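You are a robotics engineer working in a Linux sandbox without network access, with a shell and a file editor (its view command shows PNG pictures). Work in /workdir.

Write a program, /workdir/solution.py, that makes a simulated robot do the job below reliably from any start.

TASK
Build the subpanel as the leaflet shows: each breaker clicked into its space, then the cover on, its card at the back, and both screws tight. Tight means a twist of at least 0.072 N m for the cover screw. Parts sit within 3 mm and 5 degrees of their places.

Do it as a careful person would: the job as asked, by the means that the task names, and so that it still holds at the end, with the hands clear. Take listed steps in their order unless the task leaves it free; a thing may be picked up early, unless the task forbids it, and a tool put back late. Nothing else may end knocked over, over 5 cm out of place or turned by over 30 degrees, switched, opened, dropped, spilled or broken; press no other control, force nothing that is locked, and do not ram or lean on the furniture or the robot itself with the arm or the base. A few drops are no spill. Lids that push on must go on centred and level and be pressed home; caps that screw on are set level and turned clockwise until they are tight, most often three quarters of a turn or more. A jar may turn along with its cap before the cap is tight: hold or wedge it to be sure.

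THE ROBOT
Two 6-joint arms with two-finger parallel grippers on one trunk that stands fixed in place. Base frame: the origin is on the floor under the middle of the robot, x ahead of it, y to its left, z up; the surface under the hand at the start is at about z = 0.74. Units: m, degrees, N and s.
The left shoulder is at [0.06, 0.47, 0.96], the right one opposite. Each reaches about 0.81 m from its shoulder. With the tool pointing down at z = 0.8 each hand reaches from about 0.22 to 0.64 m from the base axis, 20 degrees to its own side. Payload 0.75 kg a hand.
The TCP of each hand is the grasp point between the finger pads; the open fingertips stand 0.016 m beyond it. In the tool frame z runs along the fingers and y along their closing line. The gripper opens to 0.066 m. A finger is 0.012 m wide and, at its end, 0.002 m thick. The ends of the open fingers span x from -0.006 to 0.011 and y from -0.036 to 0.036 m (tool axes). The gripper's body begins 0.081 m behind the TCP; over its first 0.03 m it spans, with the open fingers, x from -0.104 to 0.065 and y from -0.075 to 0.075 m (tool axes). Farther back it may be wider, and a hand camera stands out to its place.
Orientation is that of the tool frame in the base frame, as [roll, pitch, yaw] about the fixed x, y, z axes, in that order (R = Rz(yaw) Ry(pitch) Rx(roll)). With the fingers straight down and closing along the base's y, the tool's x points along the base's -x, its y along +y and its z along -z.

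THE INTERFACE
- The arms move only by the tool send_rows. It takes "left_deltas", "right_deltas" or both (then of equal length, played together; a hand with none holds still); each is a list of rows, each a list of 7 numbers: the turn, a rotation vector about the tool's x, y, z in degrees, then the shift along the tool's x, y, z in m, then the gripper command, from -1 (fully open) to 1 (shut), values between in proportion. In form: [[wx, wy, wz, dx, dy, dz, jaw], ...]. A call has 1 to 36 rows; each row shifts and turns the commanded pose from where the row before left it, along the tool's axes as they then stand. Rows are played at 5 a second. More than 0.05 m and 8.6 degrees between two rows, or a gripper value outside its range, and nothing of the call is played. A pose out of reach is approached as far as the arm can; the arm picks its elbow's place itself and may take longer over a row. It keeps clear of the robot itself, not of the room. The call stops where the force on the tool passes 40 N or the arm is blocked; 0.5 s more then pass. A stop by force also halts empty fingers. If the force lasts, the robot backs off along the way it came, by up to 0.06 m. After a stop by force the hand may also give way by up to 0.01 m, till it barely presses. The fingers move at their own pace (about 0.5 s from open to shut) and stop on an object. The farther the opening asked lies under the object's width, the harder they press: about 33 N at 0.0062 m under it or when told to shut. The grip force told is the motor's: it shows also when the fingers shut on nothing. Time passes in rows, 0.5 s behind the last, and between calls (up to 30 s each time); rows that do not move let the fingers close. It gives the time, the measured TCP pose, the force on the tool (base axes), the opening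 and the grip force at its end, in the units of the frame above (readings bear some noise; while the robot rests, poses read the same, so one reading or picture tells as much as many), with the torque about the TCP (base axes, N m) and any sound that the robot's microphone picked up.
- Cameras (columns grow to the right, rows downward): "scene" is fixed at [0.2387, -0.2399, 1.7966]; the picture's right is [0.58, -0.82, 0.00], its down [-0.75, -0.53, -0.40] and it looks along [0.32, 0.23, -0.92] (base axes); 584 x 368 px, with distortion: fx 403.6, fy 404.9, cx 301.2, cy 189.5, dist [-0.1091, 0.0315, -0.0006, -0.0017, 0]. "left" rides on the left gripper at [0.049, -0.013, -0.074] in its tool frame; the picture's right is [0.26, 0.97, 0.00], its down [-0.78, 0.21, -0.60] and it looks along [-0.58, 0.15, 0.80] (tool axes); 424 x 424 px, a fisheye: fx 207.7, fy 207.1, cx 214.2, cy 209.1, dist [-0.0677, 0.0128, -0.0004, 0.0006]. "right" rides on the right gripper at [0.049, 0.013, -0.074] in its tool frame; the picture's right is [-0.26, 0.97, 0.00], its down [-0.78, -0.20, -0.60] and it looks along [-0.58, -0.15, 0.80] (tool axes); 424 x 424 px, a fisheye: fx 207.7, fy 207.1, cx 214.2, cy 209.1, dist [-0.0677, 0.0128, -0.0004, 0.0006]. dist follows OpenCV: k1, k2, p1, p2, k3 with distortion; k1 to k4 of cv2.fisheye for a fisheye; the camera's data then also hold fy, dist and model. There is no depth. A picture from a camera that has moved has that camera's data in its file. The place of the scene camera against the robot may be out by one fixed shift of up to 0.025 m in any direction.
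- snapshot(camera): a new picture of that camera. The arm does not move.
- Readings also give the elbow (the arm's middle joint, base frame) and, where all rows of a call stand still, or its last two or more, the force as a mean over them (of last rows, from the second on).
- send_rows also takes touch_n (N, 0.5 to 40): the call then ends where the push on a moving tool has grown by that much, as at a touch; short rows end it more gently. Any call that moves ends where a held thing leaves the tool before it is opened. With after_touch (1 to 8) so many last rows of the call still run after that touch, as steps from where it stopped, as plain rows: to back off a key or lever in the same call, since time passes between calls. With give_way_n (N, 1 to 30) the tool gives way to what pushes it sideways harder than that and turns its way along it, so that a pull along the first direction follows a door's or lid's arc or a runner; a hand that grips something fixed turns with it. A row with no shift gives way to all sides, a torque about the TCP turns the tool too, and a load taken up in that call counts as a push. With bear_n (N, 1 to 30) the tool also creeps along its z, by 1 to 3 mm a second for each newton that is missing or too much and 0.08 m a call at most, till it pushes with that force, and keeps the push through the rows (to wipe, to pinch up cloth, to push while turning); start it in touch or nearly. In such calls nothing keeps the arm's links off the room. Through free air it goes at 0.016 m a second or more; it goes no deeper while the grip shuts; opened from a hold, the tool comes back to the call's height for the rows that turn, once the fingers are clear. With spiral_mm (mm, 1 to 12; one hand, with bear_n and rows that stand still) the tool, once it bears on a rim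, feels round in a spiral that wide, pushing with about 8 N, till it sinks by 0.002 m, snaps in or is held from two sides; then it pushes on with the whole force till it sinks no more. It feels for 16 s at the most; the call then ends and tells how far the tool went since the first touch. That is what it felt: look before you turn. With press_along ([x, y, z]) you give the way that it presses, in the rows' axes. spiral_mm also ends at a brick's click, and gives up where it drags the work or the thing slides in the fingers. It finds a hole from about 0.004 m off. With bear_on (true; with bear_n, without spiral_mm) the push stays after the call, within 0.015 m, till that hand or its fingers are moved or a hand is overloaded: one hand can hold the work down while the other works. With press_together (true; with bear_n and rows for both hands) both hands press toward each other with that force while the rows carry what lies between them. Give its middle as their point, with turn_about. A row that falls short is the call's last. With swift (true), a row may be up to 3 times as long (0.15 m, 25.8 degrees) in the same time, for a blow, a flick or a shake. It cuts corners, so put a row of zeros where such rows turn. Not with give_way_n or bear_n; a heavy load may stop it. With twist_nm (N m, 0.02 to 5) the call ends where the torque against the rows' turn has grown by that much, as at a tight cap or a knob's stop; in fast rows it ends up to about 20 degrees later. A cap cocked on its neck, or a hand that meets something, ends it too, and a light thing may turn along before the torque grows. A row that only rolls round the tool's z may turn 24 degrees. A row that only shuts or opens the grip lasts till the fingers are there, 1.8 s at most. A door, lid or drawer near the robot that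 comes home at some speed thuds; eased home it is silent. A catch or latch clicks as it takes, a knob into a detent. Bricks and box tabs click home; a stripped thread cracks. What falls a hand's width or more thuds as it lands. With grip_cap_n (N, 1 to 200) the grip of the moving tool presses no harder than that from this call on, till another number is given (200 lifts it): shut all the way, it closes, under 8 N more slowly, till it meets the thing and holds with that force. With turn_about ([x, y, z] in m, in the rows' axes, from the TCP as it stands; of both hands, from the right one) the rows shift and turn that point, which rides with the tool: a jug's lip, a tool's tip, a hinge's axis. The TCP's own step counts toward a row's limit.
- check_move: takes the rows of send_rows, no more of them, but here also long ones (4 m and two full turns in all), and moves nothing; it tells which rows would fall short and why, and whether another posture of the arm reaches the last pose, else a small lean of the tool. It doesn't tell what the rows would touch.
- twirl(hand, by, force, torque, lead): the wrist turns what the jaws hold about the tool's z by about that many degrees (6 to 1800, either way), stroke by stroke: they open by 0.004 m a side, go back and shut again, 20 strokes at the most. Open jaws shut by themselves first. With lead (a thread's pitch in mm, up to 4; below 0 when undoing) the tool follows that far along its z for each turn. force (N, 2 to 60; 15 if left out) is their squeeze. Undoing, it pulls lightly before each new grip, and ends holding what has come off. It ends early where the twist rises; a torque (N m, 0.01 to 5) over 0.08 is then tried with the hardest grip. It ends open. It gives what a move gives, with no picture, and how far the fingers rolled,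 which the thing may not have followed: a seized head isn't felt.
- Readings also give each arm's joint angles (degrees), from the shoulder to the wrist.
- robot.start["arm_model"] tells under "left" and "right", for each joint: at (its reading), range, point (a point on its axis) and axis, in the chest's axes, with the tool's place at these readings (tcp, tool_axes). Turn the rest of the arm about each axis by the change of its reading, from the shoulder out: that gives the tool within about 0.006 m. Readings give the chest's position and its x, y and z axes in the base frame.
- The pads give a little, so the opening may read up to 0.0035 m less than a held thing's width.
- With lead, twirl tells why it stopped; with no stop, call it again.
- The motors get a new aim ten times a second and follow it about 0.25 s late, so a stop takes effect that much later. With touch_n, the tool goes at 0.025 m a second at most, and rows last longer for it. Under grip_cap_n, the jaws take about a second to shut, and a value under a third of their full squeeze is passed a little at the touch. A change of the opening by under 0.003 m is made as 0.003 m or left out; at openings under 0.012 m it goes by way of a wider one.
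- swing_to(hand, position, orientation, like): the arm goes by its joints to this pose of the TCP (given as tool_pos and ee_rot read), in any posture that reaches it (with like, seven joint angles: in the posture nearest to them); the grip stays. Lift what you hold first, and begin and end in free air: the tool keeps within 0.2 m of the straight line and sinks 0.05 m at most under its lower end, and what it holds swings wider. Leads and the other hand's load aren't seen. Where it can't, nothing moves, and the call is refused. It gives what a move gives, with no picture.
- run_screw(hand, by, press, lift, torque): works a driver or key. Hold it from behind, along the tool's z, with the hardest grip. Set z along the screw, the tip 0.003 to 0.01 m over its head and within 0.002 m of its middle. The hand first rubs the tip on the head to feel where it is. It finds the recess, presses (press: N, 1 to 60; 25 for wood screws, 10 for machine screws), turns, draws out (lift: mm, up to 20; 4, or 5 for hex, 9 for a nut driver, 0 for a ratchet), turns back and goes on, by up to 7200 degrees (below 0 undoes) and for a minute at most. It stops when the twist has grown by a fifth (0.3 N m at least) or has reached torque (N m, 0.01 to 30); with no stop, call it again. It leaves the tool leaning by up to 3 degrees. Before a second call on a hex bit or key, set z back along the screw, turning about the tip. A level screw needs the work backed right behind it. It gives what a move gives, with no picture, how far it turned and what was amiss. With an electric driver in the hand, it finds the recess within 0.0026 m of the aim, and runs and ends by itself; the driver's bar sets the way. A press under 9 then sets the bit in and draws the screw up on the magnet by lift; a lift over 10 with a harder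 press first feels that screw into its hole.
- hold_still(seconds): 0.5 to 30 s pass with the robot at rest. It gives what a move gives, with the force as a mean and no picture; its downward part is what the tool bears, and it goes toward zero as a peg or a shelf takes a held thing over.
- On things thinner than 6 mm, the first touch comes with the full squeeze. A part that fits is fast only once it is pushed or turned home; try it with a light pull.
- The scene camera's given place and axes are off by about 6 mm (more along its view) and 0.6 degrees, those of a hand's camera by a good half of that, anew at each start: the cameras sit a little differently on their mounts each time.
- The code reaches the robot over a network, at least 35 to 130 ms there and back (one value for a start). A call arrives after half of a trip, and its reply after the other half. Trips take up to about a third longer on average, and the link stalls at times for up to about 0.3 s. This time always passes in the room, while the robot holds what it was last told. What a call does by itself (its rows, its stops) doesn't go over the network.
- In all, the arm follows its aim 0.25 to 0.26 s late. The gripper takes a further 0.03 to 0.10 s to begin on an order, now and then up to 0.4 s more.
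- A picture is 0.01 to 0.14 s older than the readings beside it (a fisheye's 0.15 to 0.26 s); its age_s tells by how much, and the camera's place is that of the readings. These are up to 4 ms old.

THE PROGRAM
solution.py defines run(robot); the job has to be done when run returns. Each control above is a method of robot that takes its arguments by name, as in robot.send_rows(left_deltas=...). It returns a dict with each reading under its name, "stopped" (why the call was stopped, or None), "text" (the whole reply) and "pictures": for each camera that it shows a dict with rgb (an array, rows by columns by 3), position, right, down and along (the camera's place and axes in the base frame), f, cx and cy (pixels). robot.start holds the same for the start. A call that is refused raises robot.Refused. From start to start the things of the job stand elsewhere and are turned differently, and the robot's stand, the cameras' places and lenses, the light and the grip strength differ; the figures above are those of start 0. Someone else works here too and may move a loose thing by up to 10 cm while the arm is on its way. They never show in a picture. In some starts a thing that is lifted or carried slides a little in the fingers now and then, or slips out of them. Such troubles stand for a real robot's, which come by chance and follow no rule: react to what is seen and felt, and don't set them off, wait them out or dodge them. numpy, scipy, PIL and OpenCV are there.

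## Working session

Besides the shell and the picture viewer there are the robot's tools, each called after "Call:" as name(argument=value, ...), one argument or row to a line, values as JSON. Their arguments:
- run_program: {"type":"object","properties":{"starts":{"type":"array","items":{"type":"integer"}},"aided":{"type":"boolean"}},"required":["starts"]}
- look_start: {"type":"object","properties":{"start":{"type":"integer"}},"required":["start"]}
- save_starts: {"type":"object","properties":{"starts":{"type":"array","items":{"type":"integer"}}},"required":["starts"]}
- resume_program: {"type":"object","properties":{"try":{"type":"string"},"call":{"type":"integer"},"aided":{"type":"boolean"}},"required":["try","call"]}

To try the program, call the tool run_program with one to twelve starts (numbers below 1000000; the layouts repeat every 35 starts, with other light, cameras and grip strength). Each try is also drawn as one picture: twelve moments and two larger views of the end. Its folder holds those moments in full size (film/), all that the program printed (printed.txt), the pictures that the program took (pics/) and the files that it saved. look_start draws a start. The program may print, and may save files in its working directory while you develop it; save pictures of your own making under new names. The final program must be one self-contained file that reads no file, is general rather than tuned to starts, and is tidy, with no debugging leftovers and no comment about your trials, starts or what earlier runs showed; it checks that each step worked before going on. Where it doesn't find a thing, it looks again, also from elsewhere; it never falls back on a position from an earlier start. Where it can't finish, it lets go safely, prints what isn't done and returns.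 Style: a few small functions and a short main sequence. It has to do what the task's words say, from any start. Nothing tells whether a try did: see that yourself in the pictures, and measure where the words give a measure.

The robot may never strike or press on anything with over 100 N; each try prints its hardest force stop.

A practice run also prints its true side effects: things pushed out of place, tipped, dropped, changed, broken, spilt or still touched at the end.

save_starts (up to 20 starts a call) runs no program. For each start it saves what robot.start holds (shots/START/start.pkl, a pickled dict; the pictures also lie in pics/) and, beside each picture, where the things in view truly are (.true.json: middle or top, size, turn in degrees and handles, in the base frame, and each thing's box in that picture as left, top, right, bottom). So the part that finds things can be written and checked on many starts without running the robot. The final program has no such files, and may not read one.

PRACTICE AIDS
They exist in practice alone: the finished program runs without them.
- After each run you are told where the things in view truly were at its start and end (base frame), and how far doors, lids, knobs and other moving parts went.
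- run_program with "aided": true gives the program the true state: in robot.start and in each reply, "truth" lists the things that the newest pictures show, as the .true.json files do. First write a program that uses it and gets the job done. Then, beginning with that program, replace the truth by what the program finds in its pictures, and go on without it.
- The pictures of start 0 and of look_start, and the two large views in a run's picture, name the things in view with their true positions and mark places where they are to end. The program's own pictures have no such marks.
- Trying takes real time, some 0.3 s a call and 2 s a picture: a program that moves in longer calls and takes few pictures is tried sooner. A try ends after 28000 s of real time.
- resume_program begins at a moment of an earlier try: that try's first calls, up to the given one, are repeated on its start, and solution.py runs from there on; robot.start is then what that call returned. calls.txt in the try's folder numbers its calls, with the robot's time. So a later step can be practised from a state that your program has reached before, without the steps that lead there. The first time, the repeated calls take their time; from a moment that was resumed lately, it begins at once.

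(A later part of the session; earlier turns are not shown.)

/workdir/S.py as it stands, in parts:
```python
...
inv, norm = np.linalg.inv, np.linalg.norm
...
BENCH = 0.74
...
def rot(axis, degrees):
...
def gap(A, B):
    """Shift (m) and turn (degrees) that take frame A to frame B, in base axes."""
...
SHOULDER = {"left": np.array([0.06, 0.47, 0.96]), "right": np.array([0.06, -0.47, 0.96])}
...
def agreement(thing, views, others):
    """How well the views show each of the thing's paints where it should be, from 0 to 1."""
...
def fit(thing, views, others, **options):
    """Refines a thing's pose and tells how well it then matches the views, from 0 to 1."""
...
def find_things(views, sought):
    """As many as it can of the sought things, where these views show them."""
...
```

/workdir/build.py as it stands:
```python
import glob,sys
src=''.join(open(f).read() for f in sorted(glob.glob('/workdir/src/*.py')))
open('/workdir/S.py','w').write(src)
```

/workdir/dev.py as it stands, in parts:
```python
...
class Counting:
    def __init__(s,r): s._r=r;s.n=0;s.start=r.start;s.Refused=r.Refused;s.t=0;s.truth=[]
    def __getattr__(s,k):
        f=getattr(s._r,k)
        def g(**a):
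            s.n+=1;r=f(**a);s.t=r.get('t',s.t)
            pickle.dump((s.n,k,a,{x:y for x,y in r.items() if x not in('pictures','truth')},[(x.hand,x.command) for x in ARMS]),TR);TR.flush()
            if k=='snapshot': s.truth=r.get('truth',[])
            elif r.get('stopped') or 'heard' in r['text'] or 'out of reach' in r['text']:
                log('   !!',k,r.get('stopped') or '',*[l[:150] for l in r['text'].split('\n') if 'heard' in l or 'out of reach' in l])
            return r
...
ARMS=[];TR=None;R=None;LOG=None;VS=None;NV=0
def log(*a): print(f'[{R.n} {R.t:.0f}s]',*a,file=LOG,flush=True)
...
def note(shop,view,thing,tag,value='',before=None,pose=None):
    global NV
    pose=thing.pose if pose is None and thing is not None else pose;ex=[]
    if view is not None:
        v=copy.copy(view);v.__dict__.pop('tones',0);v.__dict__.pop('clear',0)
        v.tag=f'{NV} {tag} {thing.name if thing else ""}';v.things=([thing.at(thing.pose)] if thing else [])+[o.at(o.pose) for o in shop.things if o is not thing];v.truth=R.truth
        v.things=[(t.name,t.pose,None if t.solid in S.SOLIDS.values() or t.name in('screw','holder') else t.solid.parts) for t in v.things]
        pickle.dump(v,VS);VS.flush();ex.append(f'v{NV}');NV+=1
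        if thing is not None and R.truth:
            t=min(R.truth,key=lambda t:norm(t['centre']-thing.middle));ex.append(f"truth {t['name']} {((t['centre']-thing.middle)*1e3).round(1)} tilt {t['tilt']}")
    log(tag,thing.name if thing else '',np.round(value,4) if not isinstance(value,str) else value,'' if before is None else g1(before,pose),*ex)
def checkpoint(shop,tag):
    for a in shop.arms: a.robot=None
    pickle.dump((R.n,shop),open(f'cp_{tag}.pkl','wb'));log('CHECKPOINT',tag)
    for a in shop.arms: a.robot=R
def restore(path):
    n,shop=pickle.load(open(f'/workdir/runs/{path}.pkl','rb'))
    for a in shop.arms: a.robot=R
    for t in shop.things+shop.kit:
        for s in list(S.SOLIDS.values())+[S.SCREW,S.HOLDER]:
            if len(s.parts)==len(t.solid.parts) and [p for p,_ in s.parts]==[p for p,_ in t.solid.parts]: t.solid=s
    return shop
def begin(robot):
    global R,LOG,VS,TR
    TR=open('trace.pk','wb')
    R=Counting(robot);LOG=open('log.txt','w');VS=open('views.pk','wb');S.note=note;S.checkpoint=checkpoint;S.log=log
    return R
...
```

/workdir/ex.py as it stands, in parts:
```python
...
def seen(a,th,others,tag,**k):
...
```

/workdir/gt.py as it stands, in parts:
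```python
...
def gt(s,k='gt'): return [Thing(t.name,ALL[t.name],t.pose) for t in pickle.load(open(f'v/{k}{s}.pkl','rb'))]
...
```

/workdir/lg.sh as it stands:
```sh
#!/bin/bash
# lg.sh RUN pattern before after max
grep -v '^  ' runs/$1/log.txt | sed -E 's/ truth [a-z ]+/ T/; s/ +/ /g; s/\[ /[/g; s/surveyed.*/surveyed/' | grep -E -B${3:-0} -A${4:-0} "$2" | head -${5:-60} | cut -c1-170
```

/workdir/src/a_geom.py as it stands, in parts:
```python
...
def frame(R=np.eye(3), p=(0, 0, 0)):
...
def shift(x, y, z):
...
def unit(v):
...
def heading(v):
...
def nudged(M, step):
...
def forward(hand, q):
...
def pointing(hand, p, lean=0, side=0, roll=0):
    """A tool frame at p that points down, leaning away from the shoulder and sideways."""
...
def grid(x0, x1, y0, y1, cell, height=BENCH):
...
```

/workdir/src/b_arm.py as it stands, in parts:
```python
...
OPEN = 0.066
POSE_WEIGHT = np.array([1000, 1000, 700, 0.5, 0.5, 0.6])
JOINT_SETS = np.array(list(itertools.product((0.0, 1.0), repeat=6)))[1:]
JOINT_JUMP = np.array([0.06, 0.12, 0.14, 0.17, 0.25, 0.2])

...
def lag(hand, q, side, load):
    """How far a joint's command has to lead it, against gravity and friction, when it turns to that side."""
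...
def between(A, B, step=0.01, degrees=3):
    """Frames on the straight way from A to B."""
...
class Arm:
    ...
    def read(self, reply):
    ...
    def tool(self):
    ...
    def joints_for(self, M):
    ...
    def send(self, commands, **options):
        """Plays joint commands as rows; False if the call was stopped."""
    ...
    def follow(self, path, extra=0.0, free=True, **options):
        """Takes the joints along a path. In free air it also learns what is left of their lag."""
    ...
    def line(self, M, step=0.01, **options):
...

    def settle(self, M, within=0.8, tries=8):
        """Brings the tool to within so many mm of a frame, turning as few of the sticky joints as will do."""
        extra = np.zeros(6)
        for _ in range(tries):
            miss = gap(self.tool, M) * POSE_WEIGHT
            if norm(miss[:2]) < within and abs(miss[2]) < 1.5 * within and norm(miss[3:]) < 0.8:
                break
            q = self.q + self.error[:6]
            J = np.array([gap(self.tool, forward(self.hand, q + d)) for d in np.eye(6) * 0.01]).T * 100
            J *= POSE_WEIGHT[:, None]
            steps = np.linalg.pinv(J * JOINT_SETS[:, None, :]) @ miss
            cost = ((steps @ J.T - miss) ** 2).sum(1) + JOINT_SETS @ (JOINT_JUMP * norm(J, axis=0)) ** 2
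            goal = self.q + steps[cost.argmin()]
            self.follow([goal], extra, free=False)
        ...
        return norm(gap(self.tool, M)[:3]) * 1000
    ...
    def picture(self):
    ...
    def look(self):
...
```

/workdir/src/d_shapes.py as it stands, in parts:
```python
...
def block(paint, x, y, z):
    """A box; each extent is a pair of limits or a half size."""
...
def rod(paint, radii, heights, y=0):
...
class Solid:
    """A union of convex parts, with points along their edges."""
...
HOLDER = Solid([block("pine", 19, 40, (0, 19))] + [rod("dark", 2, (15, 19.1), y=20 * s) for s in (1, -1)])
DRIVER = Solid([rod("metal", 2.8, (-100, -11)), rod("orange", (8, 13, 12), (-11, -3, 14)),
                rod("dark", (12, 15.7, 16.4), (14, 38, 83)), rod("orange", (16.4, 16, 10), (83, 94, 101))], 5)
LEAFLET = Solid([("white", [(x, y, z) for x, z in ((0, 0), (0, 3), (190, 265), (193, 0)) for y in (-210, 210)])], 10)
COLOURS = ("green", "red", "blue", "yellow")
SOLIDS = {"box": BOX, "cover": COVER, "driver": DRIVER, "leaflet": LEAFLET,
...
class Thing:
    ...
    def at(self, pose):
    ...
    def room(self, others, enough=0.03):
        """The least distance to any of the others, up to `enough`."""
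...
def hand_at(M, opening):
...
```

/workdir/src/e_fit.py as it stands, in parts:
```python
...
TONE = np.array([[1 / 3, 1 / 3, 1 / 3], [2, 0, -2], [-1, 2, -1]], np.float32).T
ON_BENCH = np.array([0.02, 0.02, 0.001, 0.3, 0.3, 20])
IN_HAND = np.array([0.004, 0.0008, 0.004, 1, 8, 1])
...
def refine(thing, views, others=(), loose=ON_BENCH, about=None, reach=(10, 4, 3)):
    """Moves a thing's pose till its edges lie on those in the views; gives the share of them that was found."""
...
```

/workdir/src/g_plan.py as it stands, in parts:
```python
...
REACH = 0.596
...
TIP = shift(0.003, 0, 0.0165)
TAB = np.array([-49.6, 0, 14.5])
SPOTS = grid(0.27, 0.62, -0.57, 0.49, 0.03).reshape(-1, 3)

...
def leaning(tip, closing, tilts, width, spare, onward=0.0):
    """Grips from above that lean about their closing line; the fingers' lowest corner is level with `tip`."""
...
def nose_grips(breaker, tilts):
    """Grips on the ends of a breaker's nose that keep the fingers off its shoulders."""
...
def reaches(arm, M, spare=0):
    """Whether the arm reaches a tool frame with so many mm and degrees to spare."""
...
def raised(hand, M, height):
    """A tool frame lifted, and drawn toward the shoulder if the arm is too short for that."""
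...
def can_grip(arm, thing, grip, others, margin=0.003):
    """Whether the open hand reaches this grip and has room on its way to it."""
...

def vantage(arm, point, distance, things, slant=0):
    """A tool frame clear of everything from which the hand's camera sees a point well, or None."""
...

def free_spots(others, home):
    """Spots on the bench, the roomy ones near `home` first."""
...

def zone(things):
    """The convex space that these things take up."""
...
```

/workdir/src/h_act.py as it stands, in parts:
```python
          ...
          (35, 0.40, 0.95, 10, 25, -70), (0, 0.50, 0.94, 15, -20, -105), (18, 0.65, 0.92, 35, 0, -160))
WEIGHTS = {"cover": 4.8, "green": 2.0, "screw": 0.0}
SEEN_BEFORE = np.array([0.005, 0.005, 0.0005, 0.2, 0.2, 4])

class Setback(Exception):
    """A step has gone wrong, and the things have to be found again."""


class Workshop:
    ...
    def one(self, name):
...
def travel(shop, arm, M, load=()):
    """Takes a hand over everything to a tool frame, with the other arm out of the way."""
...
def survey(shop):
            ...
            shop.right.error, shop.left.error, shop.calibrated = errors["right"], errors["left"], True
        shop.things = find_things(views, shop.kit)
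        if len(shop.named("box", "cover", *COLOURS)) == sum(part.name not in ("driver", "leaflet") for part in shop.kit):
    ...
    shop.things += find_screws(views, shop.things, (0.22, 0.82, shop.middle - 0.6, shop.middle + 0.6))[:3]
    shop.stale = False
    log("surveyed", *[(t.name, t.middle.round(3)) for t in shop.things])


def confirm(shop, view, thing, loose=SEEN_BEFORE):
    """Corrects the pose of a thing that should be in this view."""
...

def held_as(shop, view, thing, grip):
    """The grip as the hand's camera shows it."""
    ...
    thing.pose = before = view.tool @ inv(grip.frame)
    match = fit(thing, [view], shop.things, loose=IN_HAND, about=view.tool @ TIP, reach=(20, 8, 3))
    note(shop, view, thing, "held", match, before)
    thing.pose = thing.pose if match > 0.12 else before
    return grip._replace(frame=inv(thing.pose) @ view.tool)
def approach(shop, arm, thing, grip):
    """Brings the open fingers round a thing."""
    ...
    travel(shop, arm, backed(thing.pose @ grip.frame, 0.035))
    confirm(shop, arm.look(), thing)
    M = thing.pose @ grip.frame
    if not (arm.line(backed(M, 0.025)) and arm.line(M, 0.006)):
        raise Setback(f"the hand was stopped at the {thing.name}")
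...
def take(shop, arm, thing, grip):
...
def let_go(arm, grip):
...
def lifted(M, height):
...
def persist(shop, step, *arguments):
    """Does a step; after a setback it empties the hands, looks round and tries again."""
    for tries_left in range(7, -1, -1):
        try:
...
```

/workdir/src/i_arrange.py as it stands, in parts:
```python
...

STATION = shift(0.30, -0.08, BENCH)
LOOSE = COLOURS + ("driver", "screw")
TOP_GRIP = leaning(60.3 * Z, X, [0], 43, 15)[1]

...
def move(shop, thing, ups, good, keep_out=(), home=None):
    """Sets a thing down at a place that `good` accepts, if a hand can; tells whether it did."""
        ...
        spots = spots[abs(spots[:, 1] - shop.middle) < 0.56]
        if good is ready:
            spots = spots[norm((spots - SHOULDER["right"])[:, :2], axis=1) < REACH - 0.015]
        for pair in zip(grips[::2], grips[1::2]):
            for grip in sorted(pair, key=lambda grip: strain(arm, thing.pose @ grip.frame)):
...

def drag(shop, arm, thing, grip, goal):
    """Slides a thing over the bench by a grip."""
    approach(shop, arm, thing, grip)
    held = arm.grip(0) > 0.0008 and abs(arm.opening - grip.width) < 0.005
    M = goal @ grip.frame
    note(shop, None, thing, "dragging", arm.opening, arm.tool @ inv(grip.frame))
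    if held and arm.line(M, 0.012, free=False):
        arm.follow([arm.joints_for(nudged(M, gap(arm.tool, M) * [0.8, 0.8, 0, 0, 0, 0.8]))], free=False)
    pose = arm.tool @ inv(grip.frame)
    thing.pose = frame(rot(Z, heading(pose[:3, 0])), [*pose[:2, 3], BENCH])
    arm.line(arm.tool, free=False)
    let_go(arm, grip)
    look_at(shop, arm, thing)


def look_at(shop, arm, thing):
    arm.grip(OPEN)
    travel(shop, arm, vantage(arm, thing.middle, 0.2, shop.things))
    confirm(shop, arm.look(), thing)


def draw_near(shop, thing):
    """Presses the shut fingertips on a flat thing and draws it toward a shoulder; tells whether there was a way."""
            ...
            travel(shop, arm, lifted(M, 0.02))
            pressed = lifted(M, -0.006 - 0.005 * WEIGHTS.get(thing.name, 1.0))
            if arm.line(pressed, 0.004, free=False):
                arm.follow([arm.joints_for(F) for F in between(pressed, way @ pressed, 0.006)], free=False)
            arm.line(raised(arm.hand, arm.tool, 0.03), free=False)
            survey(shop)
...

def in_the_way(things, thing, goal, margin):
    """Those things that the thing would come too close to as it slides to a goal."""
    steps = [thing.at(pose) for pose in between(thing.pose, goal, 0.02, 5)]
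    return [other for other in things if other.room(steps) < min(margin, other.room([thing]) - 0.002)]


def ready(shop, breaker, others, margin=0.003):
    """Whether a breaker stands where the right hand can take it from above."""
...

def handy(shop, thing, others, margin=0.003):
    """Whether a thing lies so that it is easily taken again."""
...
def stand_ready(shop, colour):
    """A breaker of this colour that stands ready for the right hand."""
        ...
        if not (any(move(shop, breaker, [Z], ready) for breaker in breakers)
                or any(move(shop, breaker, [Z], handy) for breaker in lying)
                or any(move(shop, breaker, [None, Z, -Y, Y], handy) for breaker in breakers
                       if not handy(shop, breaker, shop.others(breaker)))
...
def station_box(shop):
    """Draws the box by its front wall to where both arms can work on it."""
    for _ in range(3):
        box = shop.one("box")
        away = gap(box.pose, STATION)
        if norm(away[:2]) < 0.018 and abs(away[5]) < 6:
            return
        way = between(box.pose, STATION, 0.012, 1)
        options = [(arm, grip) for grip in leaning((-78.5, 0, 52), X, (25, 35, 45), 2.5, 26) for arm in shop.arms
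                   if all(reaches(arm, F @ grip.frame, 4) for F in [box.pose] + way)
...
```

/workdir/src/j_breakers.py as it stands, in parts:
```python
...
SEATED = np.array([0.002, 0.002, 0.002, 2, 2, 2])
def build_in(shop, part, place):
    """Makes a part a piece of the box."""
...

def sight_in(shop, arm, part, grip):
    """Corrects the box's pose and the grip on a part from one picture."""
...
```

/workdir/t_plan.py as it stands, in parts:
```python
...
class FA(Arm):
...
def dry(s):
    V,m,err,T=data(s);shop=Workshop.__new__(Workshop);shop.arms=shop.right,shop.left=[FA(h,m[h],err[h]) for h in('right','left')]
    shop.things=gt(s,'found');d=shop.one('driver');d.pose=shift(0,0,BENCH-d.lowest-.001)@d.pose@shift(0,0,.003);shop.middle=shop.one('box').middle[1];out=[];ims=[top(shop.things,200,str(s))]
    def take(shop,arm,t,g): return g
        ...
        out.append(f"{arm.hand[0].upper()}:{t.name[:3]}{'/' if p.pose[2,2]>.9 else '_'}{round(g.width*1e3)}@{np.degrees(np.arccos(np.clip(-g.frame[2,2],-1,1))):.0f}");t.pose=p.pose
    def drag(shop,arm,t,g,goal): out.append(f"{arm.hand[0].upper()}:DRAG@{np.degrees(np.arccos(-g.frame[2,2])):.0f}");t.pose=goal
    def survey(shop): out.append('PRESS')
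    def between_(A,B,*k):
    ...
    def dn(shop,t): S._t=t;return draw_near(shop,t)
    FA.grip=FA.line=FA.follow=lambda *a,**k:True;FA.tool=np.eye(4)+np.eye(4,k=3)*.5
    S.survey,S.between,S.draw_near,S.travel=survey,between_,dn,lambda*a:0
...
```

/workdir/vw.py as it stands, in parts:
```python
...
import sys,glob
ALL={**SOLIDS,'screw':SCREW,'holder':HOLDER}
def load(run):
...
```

```bash
cd /workdir && cut -c1-190 runs/032_start0/log.txt; python3 - <<'EOF'
from dv import *
D=pickle.load(open('runs/032_start0/stiff.pkl','rb'));A=[];T=[]
for c,q,f,t in D:
    M=forward('right',q);J=np.array([gap(M,forward('right',q+d)) for d in np.eye(6)*.01]).T*100
    J[:3]*=180/np.pi;T.append(J.T@np.r_[f,t]);A.append(c-q)
A=np.array(A);T=np.array(T);print(q)
for j in range(6):
    k=np.polyfit(A[:,j],T[:,j],1);print(j,k,'deg/Nm',1/k[0],'res',np.std(np.polyval(k,A[:,j])-T[:,j]).round(3),A[:,j].min(),A[:,j].max())
EOF
```

```text
[25 30s] 90 0.8 0.0 right hand would fall short: row 4, 5, 6, 7, 8, 9, 10, 11, 12, 13, 14, 15, 16, 17, 18, 19, 20, 21, 22, 23, 24, 25, 26, 27 (row 4: the arm would meet the robot's body; sho
[26 30s] 90 0.8 -0.08 right hand would fall short: row 4, 5, 6, 7, 8, 9, 10, 11, 12, 13, 14, 15, 16, 17, 18, 19, 20, 21, 22, 23, 24, 25, 26, 27 (row 4: the arm would meet the robot's body; s
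[27 30s] 90 0.8 -0.16 right hand would fall short: row 4, 5, 6, 7, 8, 9, 10, 11, 12, 13, 14, 15, 16, 17, 18, 19, 20, 21, 22, 23, 24, 25, 26, 27 (row 4: the arm would meet the robot's body; s
[28 30s] 90 0.8 -0.24 right hand would fall short: row 4, 5, 6, 7, 8, 9, 10, 11, 12, 13, 14, 15, 16, 17, 18, 19, 20, 21, 22, 23, 24, 25, 26, 27 (row 4: the arm would meet the robot's body; s
[29 30s] 90 0.8 -0.32 right hand would fall short: row 4, 5, 6, 7, 8, 9, 10, 11, 12, 13, 14, 15, 16, 17, 18, 19, 20, 21, 22, 23, 24, 25, 26, 27 (row 4: the arm would meet the robot's body; s
[30 30s] 90 0.95 0.0 right hand would fall short: row 19, 20, 21, 22, 23, 24, 25, 26, 27 (row 19: joint 6 at its end (1 is at the shoulder); short by 0.012 m and 1.0 degrees; another posture
[31 30s] 90 0.95 -0.08 right hand would fall short: row 19, 20, 21, 22, 23, 24, 25, 26, 27 (row 19: joint 6 at its end (1 is at the shoulder); short by 0.007 m and 0.0 degrees; another postu
[32 30s] 90 0.95 -0.16 right hand would fall short: row 20, 21, 22, 23, 24, 25, 26, 27 (row 20: joint 6 at its end (1 is at the shoulder); short by 0.012 m and 0.0 degrees; another posture o
[33 30s] 90 0.95 -0.24 right hand would fall short: row 20, 21, 22, 23, 24, 25, 26, 27 (row 20: joint 6 at its end (1 is at the shoulder); short by 0.007 m and 0.0 degrees; another posture o
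[34 30s] 90 0.95 -0.32 right hand would fall short: row 21, 22, 23, 24, 25, 26, 27 (row 21: joint 6 at its end (1 is at the shoulder); short by 0.011 m and 0.0 degrees; another posture of th
[35 30s] 0 0.8 0.0 right hand would fall short: row 8, 9, 10, 11, 12, 13, 14, 15, 16, 17, 18, 19, 20, 21, 22, 23, 24, 25, 26, 27 (row 8: the arm would meet the robot's body; short by 0.008 m
[36 30s] 0 0.8 -0.08 right hand would fall short: row 8, 9, 10, 11, 12, 13, 14, 15, 16, 17, 18, 19, 20, 21, 22, 23, 24, 25, 26, 27 (row 8: the arm would meet the robot's body; short by 0.008
[37 30s] 0 0.8 -0.16 right hand would fall short: row 8, 9, 10, 11, 12, 13, 14, 15, 16, 17, 18, 19, 20, 21, 22, 23, 24, 25, 26, 27 (row 8: the arm would meet the robot's body; short by 0.008
[38 30s] 0 0.8 -0.24 right hand would fall short: row 8, 9, 10, 11, 12, 13, 14, 15, 16, 17, 18, 19, 20, 21, 22, 23, 24, 25, 26, 27 (row 8: the arm would meet the robot's body; short by 0.008
[39 30s] 0 0.8 -0.32 right hand would fall short: row 8, 9, 10, 11, 12, 13, 14, 15, 16, 17, 18, 19, 20, 21, 22, 23, 24, 25, 26, 27 (row 8: the arm would meet the robot's body; short by 0.008
[40 30s] 0 0.95 0.0 every row is in reach
[41 30s] 0 0.95 -0.08 every row is in reach
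[42 30s] 0 0.95 -0.16 every row is in reach
[43 30s] 0 0.95 -0.24 every row is in reach
[44 30s] 0 0.95 -0.32 every row is in reach
[43.0162 22.4639 78.9812 -0.3009 77.6531 -0.3194]
0 [ 0.5609 -0.0372] deg/Nm 1.7829833665458497 res 0.234 0.011645762118618563 0.3173398027472061
1 [0.1076 0.4279] deg/Nm 9.297762886712002 res 0.484 -2.272775846644965 -1.4275860751131866
2 [-3.0022 -1.6204] deg/Nm -0.3330917972496469 res 0.906 -0.9158990330619332 -0.06968752319356497
3 [-0.5865  0.004 ] deg/Nm -1.705101939395553 res 0.083 -0.1307791101813599 0.1646691517548722
4 [-0.9921 -0.4838] deg/Nm -1.0079254921898573 res 0.522 -0.38506441519143664 0.4648692170745363
5 [ 0.0778 -0.0012] deg/Nm 12.845229831550117 res 0.02 -0.0365390260809722 0.23372489596147022
```

```bash
cd /workdir; ./lg.sh 031_start2 'CHECKPOINT b1.5' 18 42 62 | grep -v 'down 0.0[872]' | cut -c1-200
```

```text
[251 520s] held green 0.6058 [0.1 -1.2 1.5 -0.6 -0.4 0.5] v16 T[5.4 -4.8 -0.2] tilt 0
[251 520s] confirm box 0.7125 [0. 0.2 0.5 -0. -0.1 -0.2] v17 T[4.6 -5.2 -1.4] tilt 0
[259 530s] held green 0.6134 [-0.5 -0.4 0.8 -0.2 0.4 -0. ] v18 T[5.2 -5.3 -0.6] tilt 1
[259 530s] confirm box 0.6285 [0.7 0.1 -1.4 -0.3 0.1 -0.2] v19 T[3.8 -5.4 -0. ] tilt 0
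[262 535s] down 0.016 green [-1.7 -5. -1.9] [-0. -0.5 -0.1 -0.2 0.3 -0.1]
[263 537s] push 0.006 green [-0.1 0.9 16.5] [-0.1 0.3 11.9 -0.1 -0. -0. ]
[264 539s] push 0.003 green [-2. -2.4 18.5] [0.1 0.9 11.7 0.1 -0.1 0.7]
[265 541s] push 0.000 green [-1.6 -4. 19.8] [0.7 1.3 10.9 0.3 -0.2 0.5]
[266 544s] push -0.003 green [-6. -10.7 19.1] [0.9 1.7 10.9 0.6 -0.3 0.5]
[267 546s] push -0.006 green [-4.6 -7. 23.7] [0.8 2.1 10.8 0.8 -0.2 0.5]
[268 550s] push -0.009 green [-8.1 -16.2 23.5] [1. 2.3 10.9 0.9 -0.4 0.5]
[269 553s] push -0.012 green [-8.5 -17. 27.9] [1.1 2.2 10.8 1. -0.6 0.7]
[270 557s] !! send_rows heard: snap
[270 557s] push -0.015 green [-9.5 -16.5 27.8] [0.5 1.7 2.1 0.6 -0.5 0.7]
[271 560s] push -0.018 green [-8.4 -13.3 27.4] [0.1 1.7 1.9 0.8 -0.3 0.8]
[275 565s] confirm green 0.5809 [-1.7 -0.1 3.6 0.5 0.9 0.4] v20 T[5.9 -5.1 -1.6] tilt 0
[275 565s] CHECKPOINT b1.5
[278 570s] confirm red 0.5298 [-0.1 0.1 0.2 0.1 0.1 0.1] v21 T[-0.9 -6.6 0.6] tilt 0
[281 574s] taken red 0.0433 [-0.1 -0.2 1.2 -0.1 -0.1 -0. ]
[282 579s] !! send_rows stopped in row 18 (right hand): the held thing left the tool; the commanded pose is now the measured one
[282 579s] SETBACK the right arm was stopped on its way
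[518 1027s] surveyed
[523 1074s] confirm red 0.6485 [-0.6 0.6 0.5 -0.1 -0.1 -0.1] v22 T[-2.5 -9.4 -1.2] tilt 90
[527 1080s] taken red 0.0431 [0.3 -0.1 -1.3 0.2 0.1 -0. ]
[529 1088s] held red 0.4977 [0.7 0.8 0. -1.6 0.2 0.2] v23 T[-2.3 -8. 0.4] tilt 1
[534 1095s] confirm red 0.6417 [0.7 -0.9 0.7 -0.2 0. 0.3] v24 T[-1.7 -7.3 0.8] tilt 0
[537 1103s] confirm red 0.533 [-0.3 1.2 0.5 -0.1 0.1 0.2] v25 T[-1.4 -8.5 0.3] tilt 0
[540 1108s] taken red 0.0433 [0.3 0.1 0.3 0. -0.2 -0.1]
[544 1115s] held red 0.5151 [-0.1 0.7 1. 0.3 -0.1 0.1] v26 T[4.8 -5.1 -0.6] tilt 1
[544 1115s] confirm box 0.6293 [-0.4 0.4 -0.5 -0.2 0.1 0. ] v27 T[4.3 -5.1 -11.2] tilt 0
[547 1119s] !! send_rows heard: snap
[550 1124s] !! send_rows stopped in row 7 (right hand): the force on the tool passed its limit at 48 N (the readings are from after the stop); the commanded pose is now t
[555 1129s] held red 0.5166 [-1.1 -7.4 1.5 -7.1 1. 0.1] v28 T[3.6 -5.8 0.2] tilt 6
[555 1129s] confirm box 0.6977 [0.2 0.1 -0.2 -0.1 0.1 -0.1] v29 T[4.1 -5.3 -10.9] tilt 0
[561 1138s] !! send_rows stopped in row 7 (right hand): the force on the tool passed its limit at 47 N (the readings are from after the stop); the commanded pose is now t
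[567 1146s] held red 0.5089 [-1.1 -14.5 2.5 -14. 1.1 -0.1] v30 T[3.9 -5.6 -0. ] tilt 13
[567 1146s] confirm box 0.6888 [-0.3 0. -0.1 -0.1 0.1 0. ] v31 T[4.3 -5.4 -10.9] tilt 0
[573 1156s] !! send_rows stopped in row 8 (right hand): the force on the tool passed its limit at 41 N (the readings are from after the stop); the commanded pose is now t
[573 1156s] SETBACK the red breaker does not click in
[577 1163s] held red 0.1537 [-1.9 -6.3 4.4 -0.7 0.3 0.2] v32 T[-3.1 -12.6 -2.9] tilt 29
[583 1172s] confirm red 0.0514 [6.8 -7.5 -0. 0. 0. 2.4] v33 T[0.7 22. -29.6] tilt 90
[815 1614s] surveyed
[820 1657s] confirm red 0.6754 [-0.5 0.5 0.6 -0. -0. 0.1] v34 T[-1. -8.3 -0.7] tilt 90
[824 1663s] taken red 0.0431 [-0.1 1.3 1. 0.6 0. 0. ]
[826 1671s] held red 0.5569 [0.8 1.7 1. 1.7 -0.6 0.2] v35 T[-2.5 -7.5 0.5] tilt 3
[831 1678s] confirm red 0.7229 [0.2 -0.4 0.9 -0.2 -0. 0.2] v36 T[-1.2 -6.7 0.6] tilt 0
[834 1685s] confirm red 0.5297 [-0.2 1.3 0.3 -0.1 0.1 0.4] v37 T[-1.1 -8.1 0.3] tilt 0
[838 1692s] taken red 0.0433 [1.2 0.8 1.6 0.2 -0.2 -0.2]
[845 1703s] held red 0.5412 [0.3 1.8 1.8 0.3 -0.3 -0. ] v38 T[4.6 -5.5 -0.5] tilt 1
[845 1703s] confirm box 0.6515 [-0.5 0.5 -0.5 -0.2 0.1 0. ] v39 T[4.4 -4.8 -11.1] tilt 0
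[851 1712s] !! send_rows stopped in row 7 (right hand): the force on the tool passed its limit at 50 N (the readings are from after the stop); the commanded pose is now t
```

```bash
cd /workdir && export OMP_NUM_THREADS=1
python3 - <<'EOF'
p='src/b_arm.py';s=open(p).read()
s=s.replace('''JOINT_JUMP =''','''COMPLIANCE = np.array([0.3, 0.16, 0.14, 1.0, 1.0, 1.0])
JOINT_JUMP =''')
s=s.replace('''    def settle(self, M''','''    def jacobian(self):
        """The tool's shift (m) and turn for a degree of each joint."""
        return np.array([gap(self.tool, forward(self.hand, self.q + self.error[:6] + d)) for d in np.eye(6) * 0.01]).T * 100

    def press(self, path, force):
        """Aims at tool frames one after the other while it leans on with a force."""
        torque, commands, last = np.degrees(force @ self.jacobian()[:3]), [], self.q
        for M in path:
            q = self.joints_for(M)
            side = np.where(abs(q - last) > 0.1, np.sign(q - last), np.clip(torque, -1, 1))
            commands.append(q + lag(self.hand, q, side, self.load) + self.bias + COMPLIANCE * torque)
            last = q
        return self.send(commands + commands[-1:] * 2)

    def settle(self, M''')
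s=s.replace('''            q = self.q + self.error[:6]
            J = np.array([gap(self.tool, forward(self.hand, q + d)) for d in np.eye(6) * 0.01]).T * 100
            J *= POSE_WEIGHT[:, None]
''','''            J = self.jacobian() * POSE_WEIGHT[:, None]
''')
open(p,'w').write(s)

p='src/d_shapes.py';s=open(p).read()
s=s.replace('''DRIVER = Solid([rod("metal", 2.8, (-100, -11)), rod("orange", (8, 13, 12), (-11, -3, 14)),
                rod("dark", (12, 15.7, 16.4), (14, 38, 83)), rod("orange", (16.4, 16, 10), (83, 94, 101))], 5)''','''DRIVER = Solid([rod("metal", 2.8, (-102, -11)), rod("orange", (8, 12.5, 11.5), (-11, -3, 14)),
                rod("dark", (11.5, 15, 15.7), (14, 38, 83)), rod("orange", (15.7, 15.5, 10), (83, 95, 102))], 5)''')
s=s.replace('''COLOURS =''','''STAND = Solid([block("stand", (-100, 185), 700, (700, 850))], 40)
COLOURS =''')
open(p,'w').write(s)

p='src/e_fit.py';s=open(p).read()
s=s.replace("ON_BENCH = np.array([0.02, 0.02, 0.001, 0.3, 0.3, 20])","ON_BENCH = np.array([0.02, 0.02, 0.0004, 0.3, 0.3, 20])")
open(p,'w').write(s)

p='src/g_plan.py';s=open(p).read()
a=s.index("def vantage(");b=s.index("def free_spots(")
s=s[:a]+'''def vantages(arm, point, distance, things):
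    """Tool frames clear of everything from which the hand's camera sees a point well, the best first."""
    for farther, lean, slant, roll in itertools.product((0, 0.03, 0.06, 0.1), (5, 20, 35, 50), (0, -20, 20), (0, -70, 70, -140, 140)):
        M = pointing(arm.hand, point, lean, slant, roll)
        camera = M @ arm.mount
        sight_line = unit(camera[:3, 2] - 0.5 * camera[:3, 1])
        M[:3, 3] += point - (distance + farther) * sight_line - camera[:3, 3]
        hand = hand_at(M, OPEN)
        if reaches(arm, M, 3) and hand.lowest > BENCH + 0.02 and hand.room(things) > 0.015:
            yield M


'''+s[b:]
s=s.replace('''def zone(things):''','''def in_the_way(things, thing, goal, margin):
    """Those things that the thing would come too close to as it slides to a goal."""
    steps = [thing.at(pose) for pose in between(thing.pose, goal, 0.02, 5)]
    return [other for other in things if other.room(steps) < min(margin, other.room([thing]) - 0.002)]


def zone(things):''')
open(p,'w').write(s)

p='src/h_act.py';s=open(p).read()
a=s.index("def confirm(");b=s.index("def held_as(")
s=s[:a]+'''def confirm(shop, view, thing, loose=SEEN_BEFORE, guesses=(), about=None):
    """Corrects the pose of a thing that should be in this view; `guesses` are shifts (mm) to try besides."""
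    others, best = shop.others(thing), (0.07, None)
    for number, guess in enumerate([(0, 0), *guesses]):
        option = thing.at(shift(*rot(Z, heading(thing.pose[:3, 0])) @ np.r_[guess, 0] / 1000) @ thing.pose)
        edges = refine(option, [view], others, loose, about, (16, 6, 3))
        match = (edges > 0.3) * edges * agreement(option, [view], others) / (1.15 if number else 1)
        best = max(best, (match, option.pose), key=lambda hit: hit[0])
    before, thing.pose = thing.pose, thing.pose if best[1] is None else best[1]
    note(shop, view, thing, "confirm", best[0], before)
    if best[1] is None:
        raise Setback(f"the {thing.name} is not where it was")


def look_at(shop, arm, point, distance):
    M = next(vantages(arm, point, distance, shop.things), None)
    if M is None:
        raise Setback(f"the {arm.hand} hand finds no place to look from")
    arm.grip(OPEN)
    travel(shop, arm, M)
    return arm.look()


'''+s[b:]
s=s.replace('''    confirm(shop, arm.look(), thing)
    M = thing.pose @ grip.frame
''','''    confirm(shop, arm.look(), thing, guesses=ONE_SPACE_OFF if thing.name == "box" else AROUND)
    M = thing.pose @ grip.frame
''')
s=s.replace('''

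class Setback''','''AROUND = ((15, 0), (-15, 0), (0, 15), (0, -15))
ONE_SPACE_OFF = [(0, 25.4 * spaces) for spaces in (-3, -2, -1, 1, 2, 3)]


class Setback''')
s=s.replace("shop.things = find_things(views, shop.kit)","shop.things = find_things(views, shop.kit) + [Thing(\"stand\", STAND, np.eye(4))]")
s=s.replace("    shop.stale = False\n","    shop.stale = False\n    keep(views, shop)\n")
s=s.replace("match = fit(thing, [view], shop.things, loose=IN_HAND, about=view.tool @ TIP, reach=(20, 8, 3))","match = refine(thing, [view], shop.things, IN_HAND, view.tool @ TIP, (20, 8, 3))").replace("thing.pose if match > 0.12 else before","thing.pose if match > 0.3 else before")
s=s.replace("for tries_left in range(7, -1, -1):","for tries_left in range(TRIES, -1, -1):").replace("WEIGHTS =","TRIES = 2\nWEIGHTS =")
open(p,'w').write(s)

p='src/i_arrange.py';s=open(p).read()
s=s.replace("STATION = shift(0.30, -0.08, BENCH)","STATION = shift(0.32, -0.055, BENCH)")
a=s.index("def drag(");b=s.index("def draw_near(")
s=s[:a]+'''def drag(shop, arm, thing, grip, goal):
    """Slides a thing over the bench by a grip, in short stretches with a look after each."""
    approach(shop, arm, thing, grip)
    lead = np.zeros(3)
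    for _ in range(8 if abs(arm.grip(0) - grip.width) < min(0.005, 0.7 * grip.width) else 0):
        away = gap(thing.pose, goal) * [1, 1, 0, 0, 0, 1]
        if norm(away[:2]) < 0.006 and abs(away[5]) < 12:
            break
        M = nudged(thing.pose, away / max(1, norm(away[:2]) / 0.09, abs(away[5]) / 30)) @ grip.frame
        held = inv(arm.tool) @ thing.pose
        arm.line(shift(*lead) @ M, 0.012, free=False)
        lead = np.clip((lead + M[:3, 3] - arm.tool[:3, 3]) * [0.7, 0.7, 0], -0.02, 0.02)
        log("drag lead", lead, arm.force)
        pose = arm.tool @ held
        thing.pose = frame(rot(Z, heading(pose[:3, 0])), [*pose[:2, 3], thing.pose[2, 3]])
        confirm(shop, arm.look(), thing, PINCHED, about=shift(*arm.tool[:3, 3]))
    arm.press([arm.tool], np.zeros(3))
    let_go(arm, grip)
    confirm(shop, arm.look(), thing)


'''+s[b:]
s=s.replace("TOP_GRIP =","PINCHED = np.array([0.003, 0.003, 0.0005, 0.2, 0.2, 8])\nTOP_GRIP =")
a=s.index("def in_the_way(");b=s.index("def ready(");s=s[:a]+s[b:]
s=s.replace('''            pressed = lifted(M, -0.006 - 0.005 * WEIGHTS.get(thing.name, 1.0))
            if arm.line(pressed, 0.004, free=False):
                arm.follow([arm.joints_for(F) for F in between(pressed, way @ pressed, 0.006)], free=False)
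''','''            if arm.line(M, 0.004, free=False):
                arm.press([M] * 3 + between(M, way @ M, 0.006), -(2 + 1.8 * WEIGHTS.get(thing.name, 1.0)) * Z)
''')
s=s.replace("if norm(away[:2]) < 0.018 and abs(away[5]) < 6:","if norm(away[:2]) < 0.015 and abs(away[5]) < 14:")
s=s.replace("leaning((-78.5, 0, 52), X, (25, 35, 45), 2.5, 26)","leaning((-78.5, 0, 54), X, (25, 35, 45), 2.5, 22)")
s=s.replace("    for _ in range(3):\n        box = shop.one","    for _ in range(4):\n        box = shop.one")
open(p,'w').write(s)

p='src/j_breakers.py';s=open(p).read()
a=s.index("def sight_in(");s=s[:a]+'''def sight_in(shop, arm, part, grip, guesses=()):
    """Corrects the box's pose and the grip on a part from one picture."""
    view = arm.look()
    grip = held_as(shop, view, part, grip)
    confirm(shop, view, shop.one("box"), guesses=guesses)
    return grip


def press_home(arm, M):
    """Presses straight down toward a tool frame, harder while nothing gives way; tells whether it clicked."""
    snaps, force = arm.snaps, 0
    while arm.snaps == snaps and force < 32:
        height = arm.tool[2, 3] - M[2, 3]
        pushed = arm.press([lifted(M, max(0, height - 0.002))], -force * Z)
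        log(f"press {force}", arm.force, (gap(M, arm.tool) * [1000, 1000, 1000, 1, 1, 1]).round(1))
        if not pushed or force > 16 and height > 0.007 and arm.tool[2, 3] - M[2, 3] > 0.007:
            break
        force = force / 2 if arm.tool[2, 3] - M[2, 3] < height - 0.003 else force + 4
    arm.press([arm.tool], np.zeros(3))
    return arm.snaps > snaps


def click_in(shop, breaker, grip, seat):
    """Lowers the held breaker beside its neighbour and presses it home; tells whether it clicked."""
    arm, box = shop.right, shop.one("box")
    for height, aside, within in ((0.07, 0.004, 1.5), (0.018, 0.001, 0.8), (0.014, 0.0002, 0.4)):
        grip = sight_in(shop, arm, breaker, grip, ONE_SPACE_OFF if aside > 0.003 else ()) if aside != 0.001 else grip
        M = box.pose @ shift(0, -aside, height) @ seat @ grip.frame
        if not arm.line(M, 0.006):
            return False
        arm.settle(M, within, 4)
        note(shop, None, breaker, f"down {height}", arm.force, M @ inv(grip.frame), arm.tool @ inv(grip.frame))
    return press_home(arm, box.pose @ seat @ grip.frame)


def insert_breaker(shop, colour, space):
    station_box(shop)
    arm, breaker, box = shop.right, stand_ready(shop, colour), shop.one("box")
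    seat = shift(0, 0.0254 * (4.5 - space), 0.013)
    take(shop, arm, breaker, TOP_GRIP)
    travel(shop, arm, box.pose @ shift(0, -0.004, 0.09) @ seat @ TOP_GRIP.frame, [(breaker, TOP_GRIP)])
    for _ in range(3):
        if click_in(shop, breaker, TOP_GRIP, seat):
            let_go(arm, TOP_GRIP)
            breaker.pose = box.pose @ seat
            confirm(shop, arm.look(), breaker, SEATED)
            return build_in(shop, breaker, seat)
        arm.line(raised(arm.hand, arm.tool, 0.07), 0.006)
    raise Setback(f"the {colour} breaker does not click in")
'''
open(p,'w').write(s)
open('src/z_dev.py','a').write("def keep(*a): pass\n")
p='dev.py';s=open(p).read()
s=s.replace("def checkpoint(","""NS=0
def keep(views,shop):
    global NS
    W=[copy.copy(v) for v in views]
    for v in W: v.__dict__.pop('tones',0);v.__dict__.pop('clear',0)
    pickle.dump((W,{a.hand:a.mount for a in shop.arms},{a.hand:a.error for a in shop.arms},list(R.seen.values()),shop.things,shop.kit),open(f'survey{NS}.pkl','wb'));NS+=1;R.seen={}
    ARMS[:]=shop.arms
def checkpoint(""").replace("S.log=log","S.log=log;S.keep=keep").replace("s.truth=[]\n","s.truth=[];s.seen={}\n").replace("if k=='snapshot': s.truth=r.get('truth',[])","if k=='snapshot': s.truth=r.get('truth',[]);s.seen.update({(t['name'],tuple(t['centre'])):t for t in s.truth})")
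s=s.replace("    return shop\ndef begin","    ARMS[:]=shop.arms\n    return shop\ndef begin").replace("('screw','holder')","('screw','holder','stand')").replace("[S.SCREW,S.HOLDER]","[S.SCREW,S.HOLDER,S.STAND]")
open(p,'w').write(s)
p='vw.py';s=open(p).read().replace("'holder':HOLDER}","'holder':HOLDER,'stand':STAND}");open(p,'w').write(s)
p='t_plan.py';s=open(p).read().replace("shop.things=gt(s,'found');","shop.things=gt(s,'found')+[Thing('stand',STAND,np.eye(4))];").replace("FA.grip=","FA.press=FA.grip=");open(p,'w').write(s)
EOF
python3 build.py; (python3 t_plan.py v/a.png $(seq 0 11) > v/p1.txt & python3 t_plan.py v/b.png $(seq 12 23) > v/p2.txt; wait); cat v/p1.txt v/p2.txt | awk '{n=0;for(i=3;i<=NF;i++)if($i!="+")n++; printf "%s:%s:%d%s ",$1,$2,n,(/FAIL/?" "$0:"")}'
```

```text
0:1s:16 0 1s L:red/43@55 L:yel/43@55 R:dri_31@90 R:DRAG@25 R:gre_58@90 R:gre/43@55 + + R:blu/43@55 + L:red/43@0 L:blu/43@65 FAIL no yellow breaker can be taken 1:1s:16 1 1s R:blu/43@65 L:dri_31@90 L:DRAG@25 R:gre_58@90 R:gre/43@55 + + + L:yel/43@55 L:blu_43@90 L:dri_31@90 L:red/43@0 FAIL no yellow breaker can be taken 2:1s:13 2 1s L:red/43@90 R:dri_31@90 R:DRAG@25 R:gre/43@55 + + + L:yel/43@65 L:blu_43@75 FAIL no yellow breaker can be taken 3:1s:17 3 1s L:red/43@65 R:blu/43@55 R:dri_31@90 R:scr_9@70 R:red/43@55 R:DRAG@25 R:gre_58@90 R:gre/43@55 + + + L:yel_58@90 L:yel/43@55 FAIL no yellow breaker can be taken 4:1s:15 4 1s R:blu/43@55 L:red/43@75 R:dri_31@90 R:DRAG@25 R:gre/43@55 + R:red/43@55 + + L:yel/43@55 L:blu/43@75 FAIL no yellow breaker can be taken 5:1s:15 5 1s R:blu_58@90 L:red/43@55 R:red/43@55 R:dri_31@90 R:DRAG@25 R:gre/43@55 + + R:blu/43@55 + L:yel/43@55 FAIL no yellow breaker can be taken 6:1s:15 6 1s R:blu/43@55 L:red/43@65 R:red/43@55 R:dri_31@90 R:DRAG@25 R:gre/43@55 + + + L:yel/43@90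 L:blu_43@90 FAIL no yellow breaker can be taken 7:1s:16 7 1s R:blu/43@65 R:red/43@55 R:yel/43@55 R:dri_31@110 R:DRAG@25 R:gre_58@90 R:gre/43@55 + + + + R:red/43@55 + L:blu/43@65 FAIL no blue breaker can be taken 8:6s:17 8 6s R:red_43@75 L:blu_43@75 R:yel/43@35 R:dri_31@90 R:red/43@55 R:blu_43@90 R:DRAG@25 R:gre/43@55 + + R:blu/43@65 + + + L:blu/43@55 FAIL no blue breaker can be taken 9:1s:16 9 1s R:blu_43@90 L:red/43@90 R:dri_31@90 R:DRAG@25 R:gre_58@90 R:gre/43@55 + R:red_43@90 R:red/43@55 + R:blu/43@55 + FAIL no yellow breaker can be taken 10:1s:17 10 1s L:yel/43@55 L:red_58@90 R:dri_31@90 R:DRAG@25 R:gre_58@90 R:gre/43@55 + R:red/43@55 + R:blu/43@55 + L:red/43@55 L:blu_43@75 FAIL no yellow breaker can be taken 11:1s:14 11 1s R:blu/43@90 L:red/43@55 R:dri_31@90 R:DRAG@25 R:gre_43@90 R:gre/43@55 + + + L:blu/43@55 FAIL no yellow breaker can be taken 12:1s:16 12 1s R:blu/43@55 R:yel/43@90 R:red/43@35 R:dri_31@90 R:DRAG@25 R:gre_58@90 R:gre/43@55 + + + + R:red/43@55 + L:blu/43@20 FAIL no blue breaker can be taken 13:1s:15 13 1s R:blu/43@55 R:red/43@35 R:dri_31@90 R:DRAG@25 R:gre_58@90 R:gre/43@55 + + + L:yel/43@55 L:blu/43@75 FAIL no yellow breaker can be taken 14:1s:17 14 1s L:red_58@90 R:blu/43@55 R:yel/43@35 R:dri_31@90 R:DRAG@25 R:gre/43@55 + R:red/43@65 + + + R:red/43@55 + L:blu/43@55 L:red/43@55 FAIL no blue breaker can be taken 15:0s:15 15 0s R:blu/43@55 R:red/43@90 L:yel/43@65 R:blu/43@0 R:dri_31@90 R:DRAG@25 R:gre_58@90 R:gre/43@55 + + + FAIL no yellow breaker can be taken 16:1s:16 16 1s R:red_43@90 L:yel_43@90 R:blu/43@0 L:dri_31@90 L:DRAG@25 R:gre/43@55 + R:red/43@55 + + L:yel/43@55 L:dri_31@90 FAIL no yellow breaker can be taken 17:1s:17 17 1s L:red/43@55 R:blu/43@55 R:dri_31@90 R:DRAG@25 R:gre_58@90 R:gre/43@55 + R:red/43@55 + + L:yel_43@90 L:yel/43@55 L:blu/43@55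 FAIL no yellow breaker can be taken 18:1s:16 18 1s R:red/43@55 L:red/43@65 R:blu_58@90 R:dri_31@90 R:DRAG@25 R:gre/43@55 + + R:blu/43@55 + L:blu_43@90 R:red/43@35 FAIL no yellow breaker can be taken 19:1s:16 19 1s R:yel/43@65 R:red_43@90 R:dri_31@90 R:DRAG@25 R:gre_58@90 R:gre/43@55 + + R:blu/43@55 + + R:red/43@55 + L:blu/43@55 FAIL no blue breaker can be taken 20:1s:17 20 1s R:blu/43@55 R:dri_31@110 L:DRAG@25 R:red/43@90 PRESS R:gre_43@90 R:gre/43@55 + + + L:yel/43@65 L:blu/43@75 L:red_43@90 FAIL no yellow breaker can be taken 21:0s:13 21 0s L:yel/43@55 R:dri_31@90 R:DRAG@25 R:gre/43@55 + R:red/43@55 + R:blu/43@65 + FAIL no yellow breaker can be taken 22:1s:15 22 1s R:red/43@55 R:blu/43@55 R:dri_31@90 R:DRAG@25 R:gre_58@90 R:gre/43@55 + + + L:yel/43@55 L:blu/43@55 FAIL no yellow breaker can be taken 23:1s:13 23 1s L:red_43@75 R:blu/43@55 R:dri_31@110 R:DRAG@25 R:gre/43@90 + + + L:red/43@55 FAIL no yellow breaker can be taken 
```

```bash
cd /workdir && export OMP_NUM_THREADS=1 && python3 - <<'EOF'
p='src/i_arrange.py';s=open(p).read()
s=s.replace("STATION = shift(0.32, -0.055, BENCH)","STATION = shift(0.32, -0.085, BENCH)")
s=s.replace('''def handy(''','''def passed_over(shop, breaker, others, margin=0.003):
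    """Whether a breaker stands where the right hand can take it by leaning."""
    return breaker.pose[2, 2] > 0.9 and any(
        reaches(shop.right, breaker.pose @ grip.frame, 1000 * margin) and can_grip(shop.right, breaker, grip, others, margin)
        for grip in nose_grips(breaker, [35]))


def handy(''')
s=s.replace('''        if good is ready:
            spots = spots[norm((spots - SHOULDER["right"])[:, :2], axis=1) < REACH - 0.015]
''','''        spots = spots[norm((spots - SHOULDER["right"])[:, :2], axis=1) < {ready: 0.58, passed_over: 0.69}.get(good, 2)]
''')
s=s.replace('''                or any(move(shop, breaker, [Z], handy) for breaker in lying)
''','''                or any(move(shop, breaker, [Z], passed_over) for breaker in breakers
                       if not passed_over(shop, breaker, shop.others(breaker)))
                or any(move(shop, breaker, [Z], handy) for breaker in lying)
''')
open(p,'w').write(s)
p='src/g_plan.py';s=open(p).read()
s=s.replace("SPOTS = grid(0.27, 0.62, -0.57, 0.49, 0.03)","SPOTS = grid(0.26, 0.62, -0.58, 0.49, 0.02)")
open(p,'w').write(s)
p='t_plan.py';s=open(p).read()
s=s.replace("t.pose=goal\n","t.pose=nudged(goal,np.random.default_rng(s).uniform(-1,1,6)*[.01,.01,0,0,0,12])\n")
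open(p,'w').write(s)
EOF
cat > plan_all.sh <<'EOF'
(python3 t_plan.py v/a.png $(seq 0 11) > v/p1.txt & python3 t_plan.py v/b.png $(seq 12 ${1:-23}) > v/p2.txt; wait); cat v/p1.txt v/p2.txt | awk '{n=0;for(i=3;i<=NF;i++)if($i!="+")n++; printf "%s:%s:%d%s ",$1,$2,n,(/FAIL/?"\n"$0"\n":"")}' | cut -c1-400
EOF
python3 build.py; bash plan_all.sh; head -4 v/p1.txt
```

```text
0:1s:12 1:2s:13 2:1s:10 3:1s:15 4:1s:13 5:2s:14 6:1s:12 7:1s:12 8:1s:11 9:2s:17 10:2s:16 11:2s:11 12:1s:10 13:1s:12 14:1s:12 15:1s:12 16:2s:14 17:3s:15 18:1s:12 19:1s:11 20:1s:13 21:1s:13 22:2s:12 23:1s:11 
0 1s R:dri_31@90 R:DRAG@25 R:gre_58@90 R:gre/43@55 + + R:blu/43@55 + L:yel/43@55 L:yel/43@35 + R:red/43@75 + L:blu/43@55 L:blu/43@35 + L:red/43@55 L:red/43@35 +
1 2s R:blu/43@65 L:dri_31@90 L:DRAG@25 R:gre_58@90 R:gre/43@55 + + + L:yel/43@55 R:yel/43@20 + R:red/43@55 + L:blu_43@90 L:blu/43@55 R:blu/43@35 + L:red/43@0 R:red/43@35 +
2 1s L:red/43@90 R:red/43@0 R:dri_31@90 R:DRAG@25 R:gre/43@55 + + + L:yel/43@65 L:yel/43@35 + R:red/43@55 + L:blu/43@55 + L:red/43@35 +
3 1s L:red/43@65 R:blu/43@55 R:dri_31@90 R:scr_9@70 R:red/43@55 R:DRAG@25 R:gre_58@90 R:gre/43@55 + + + L:yel_58@90 L:yel/43@55 L:yel/43@35 + R:red/43@55 + L:blu/43@90 L:blu/43@35 + L:red/43@35 +
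```

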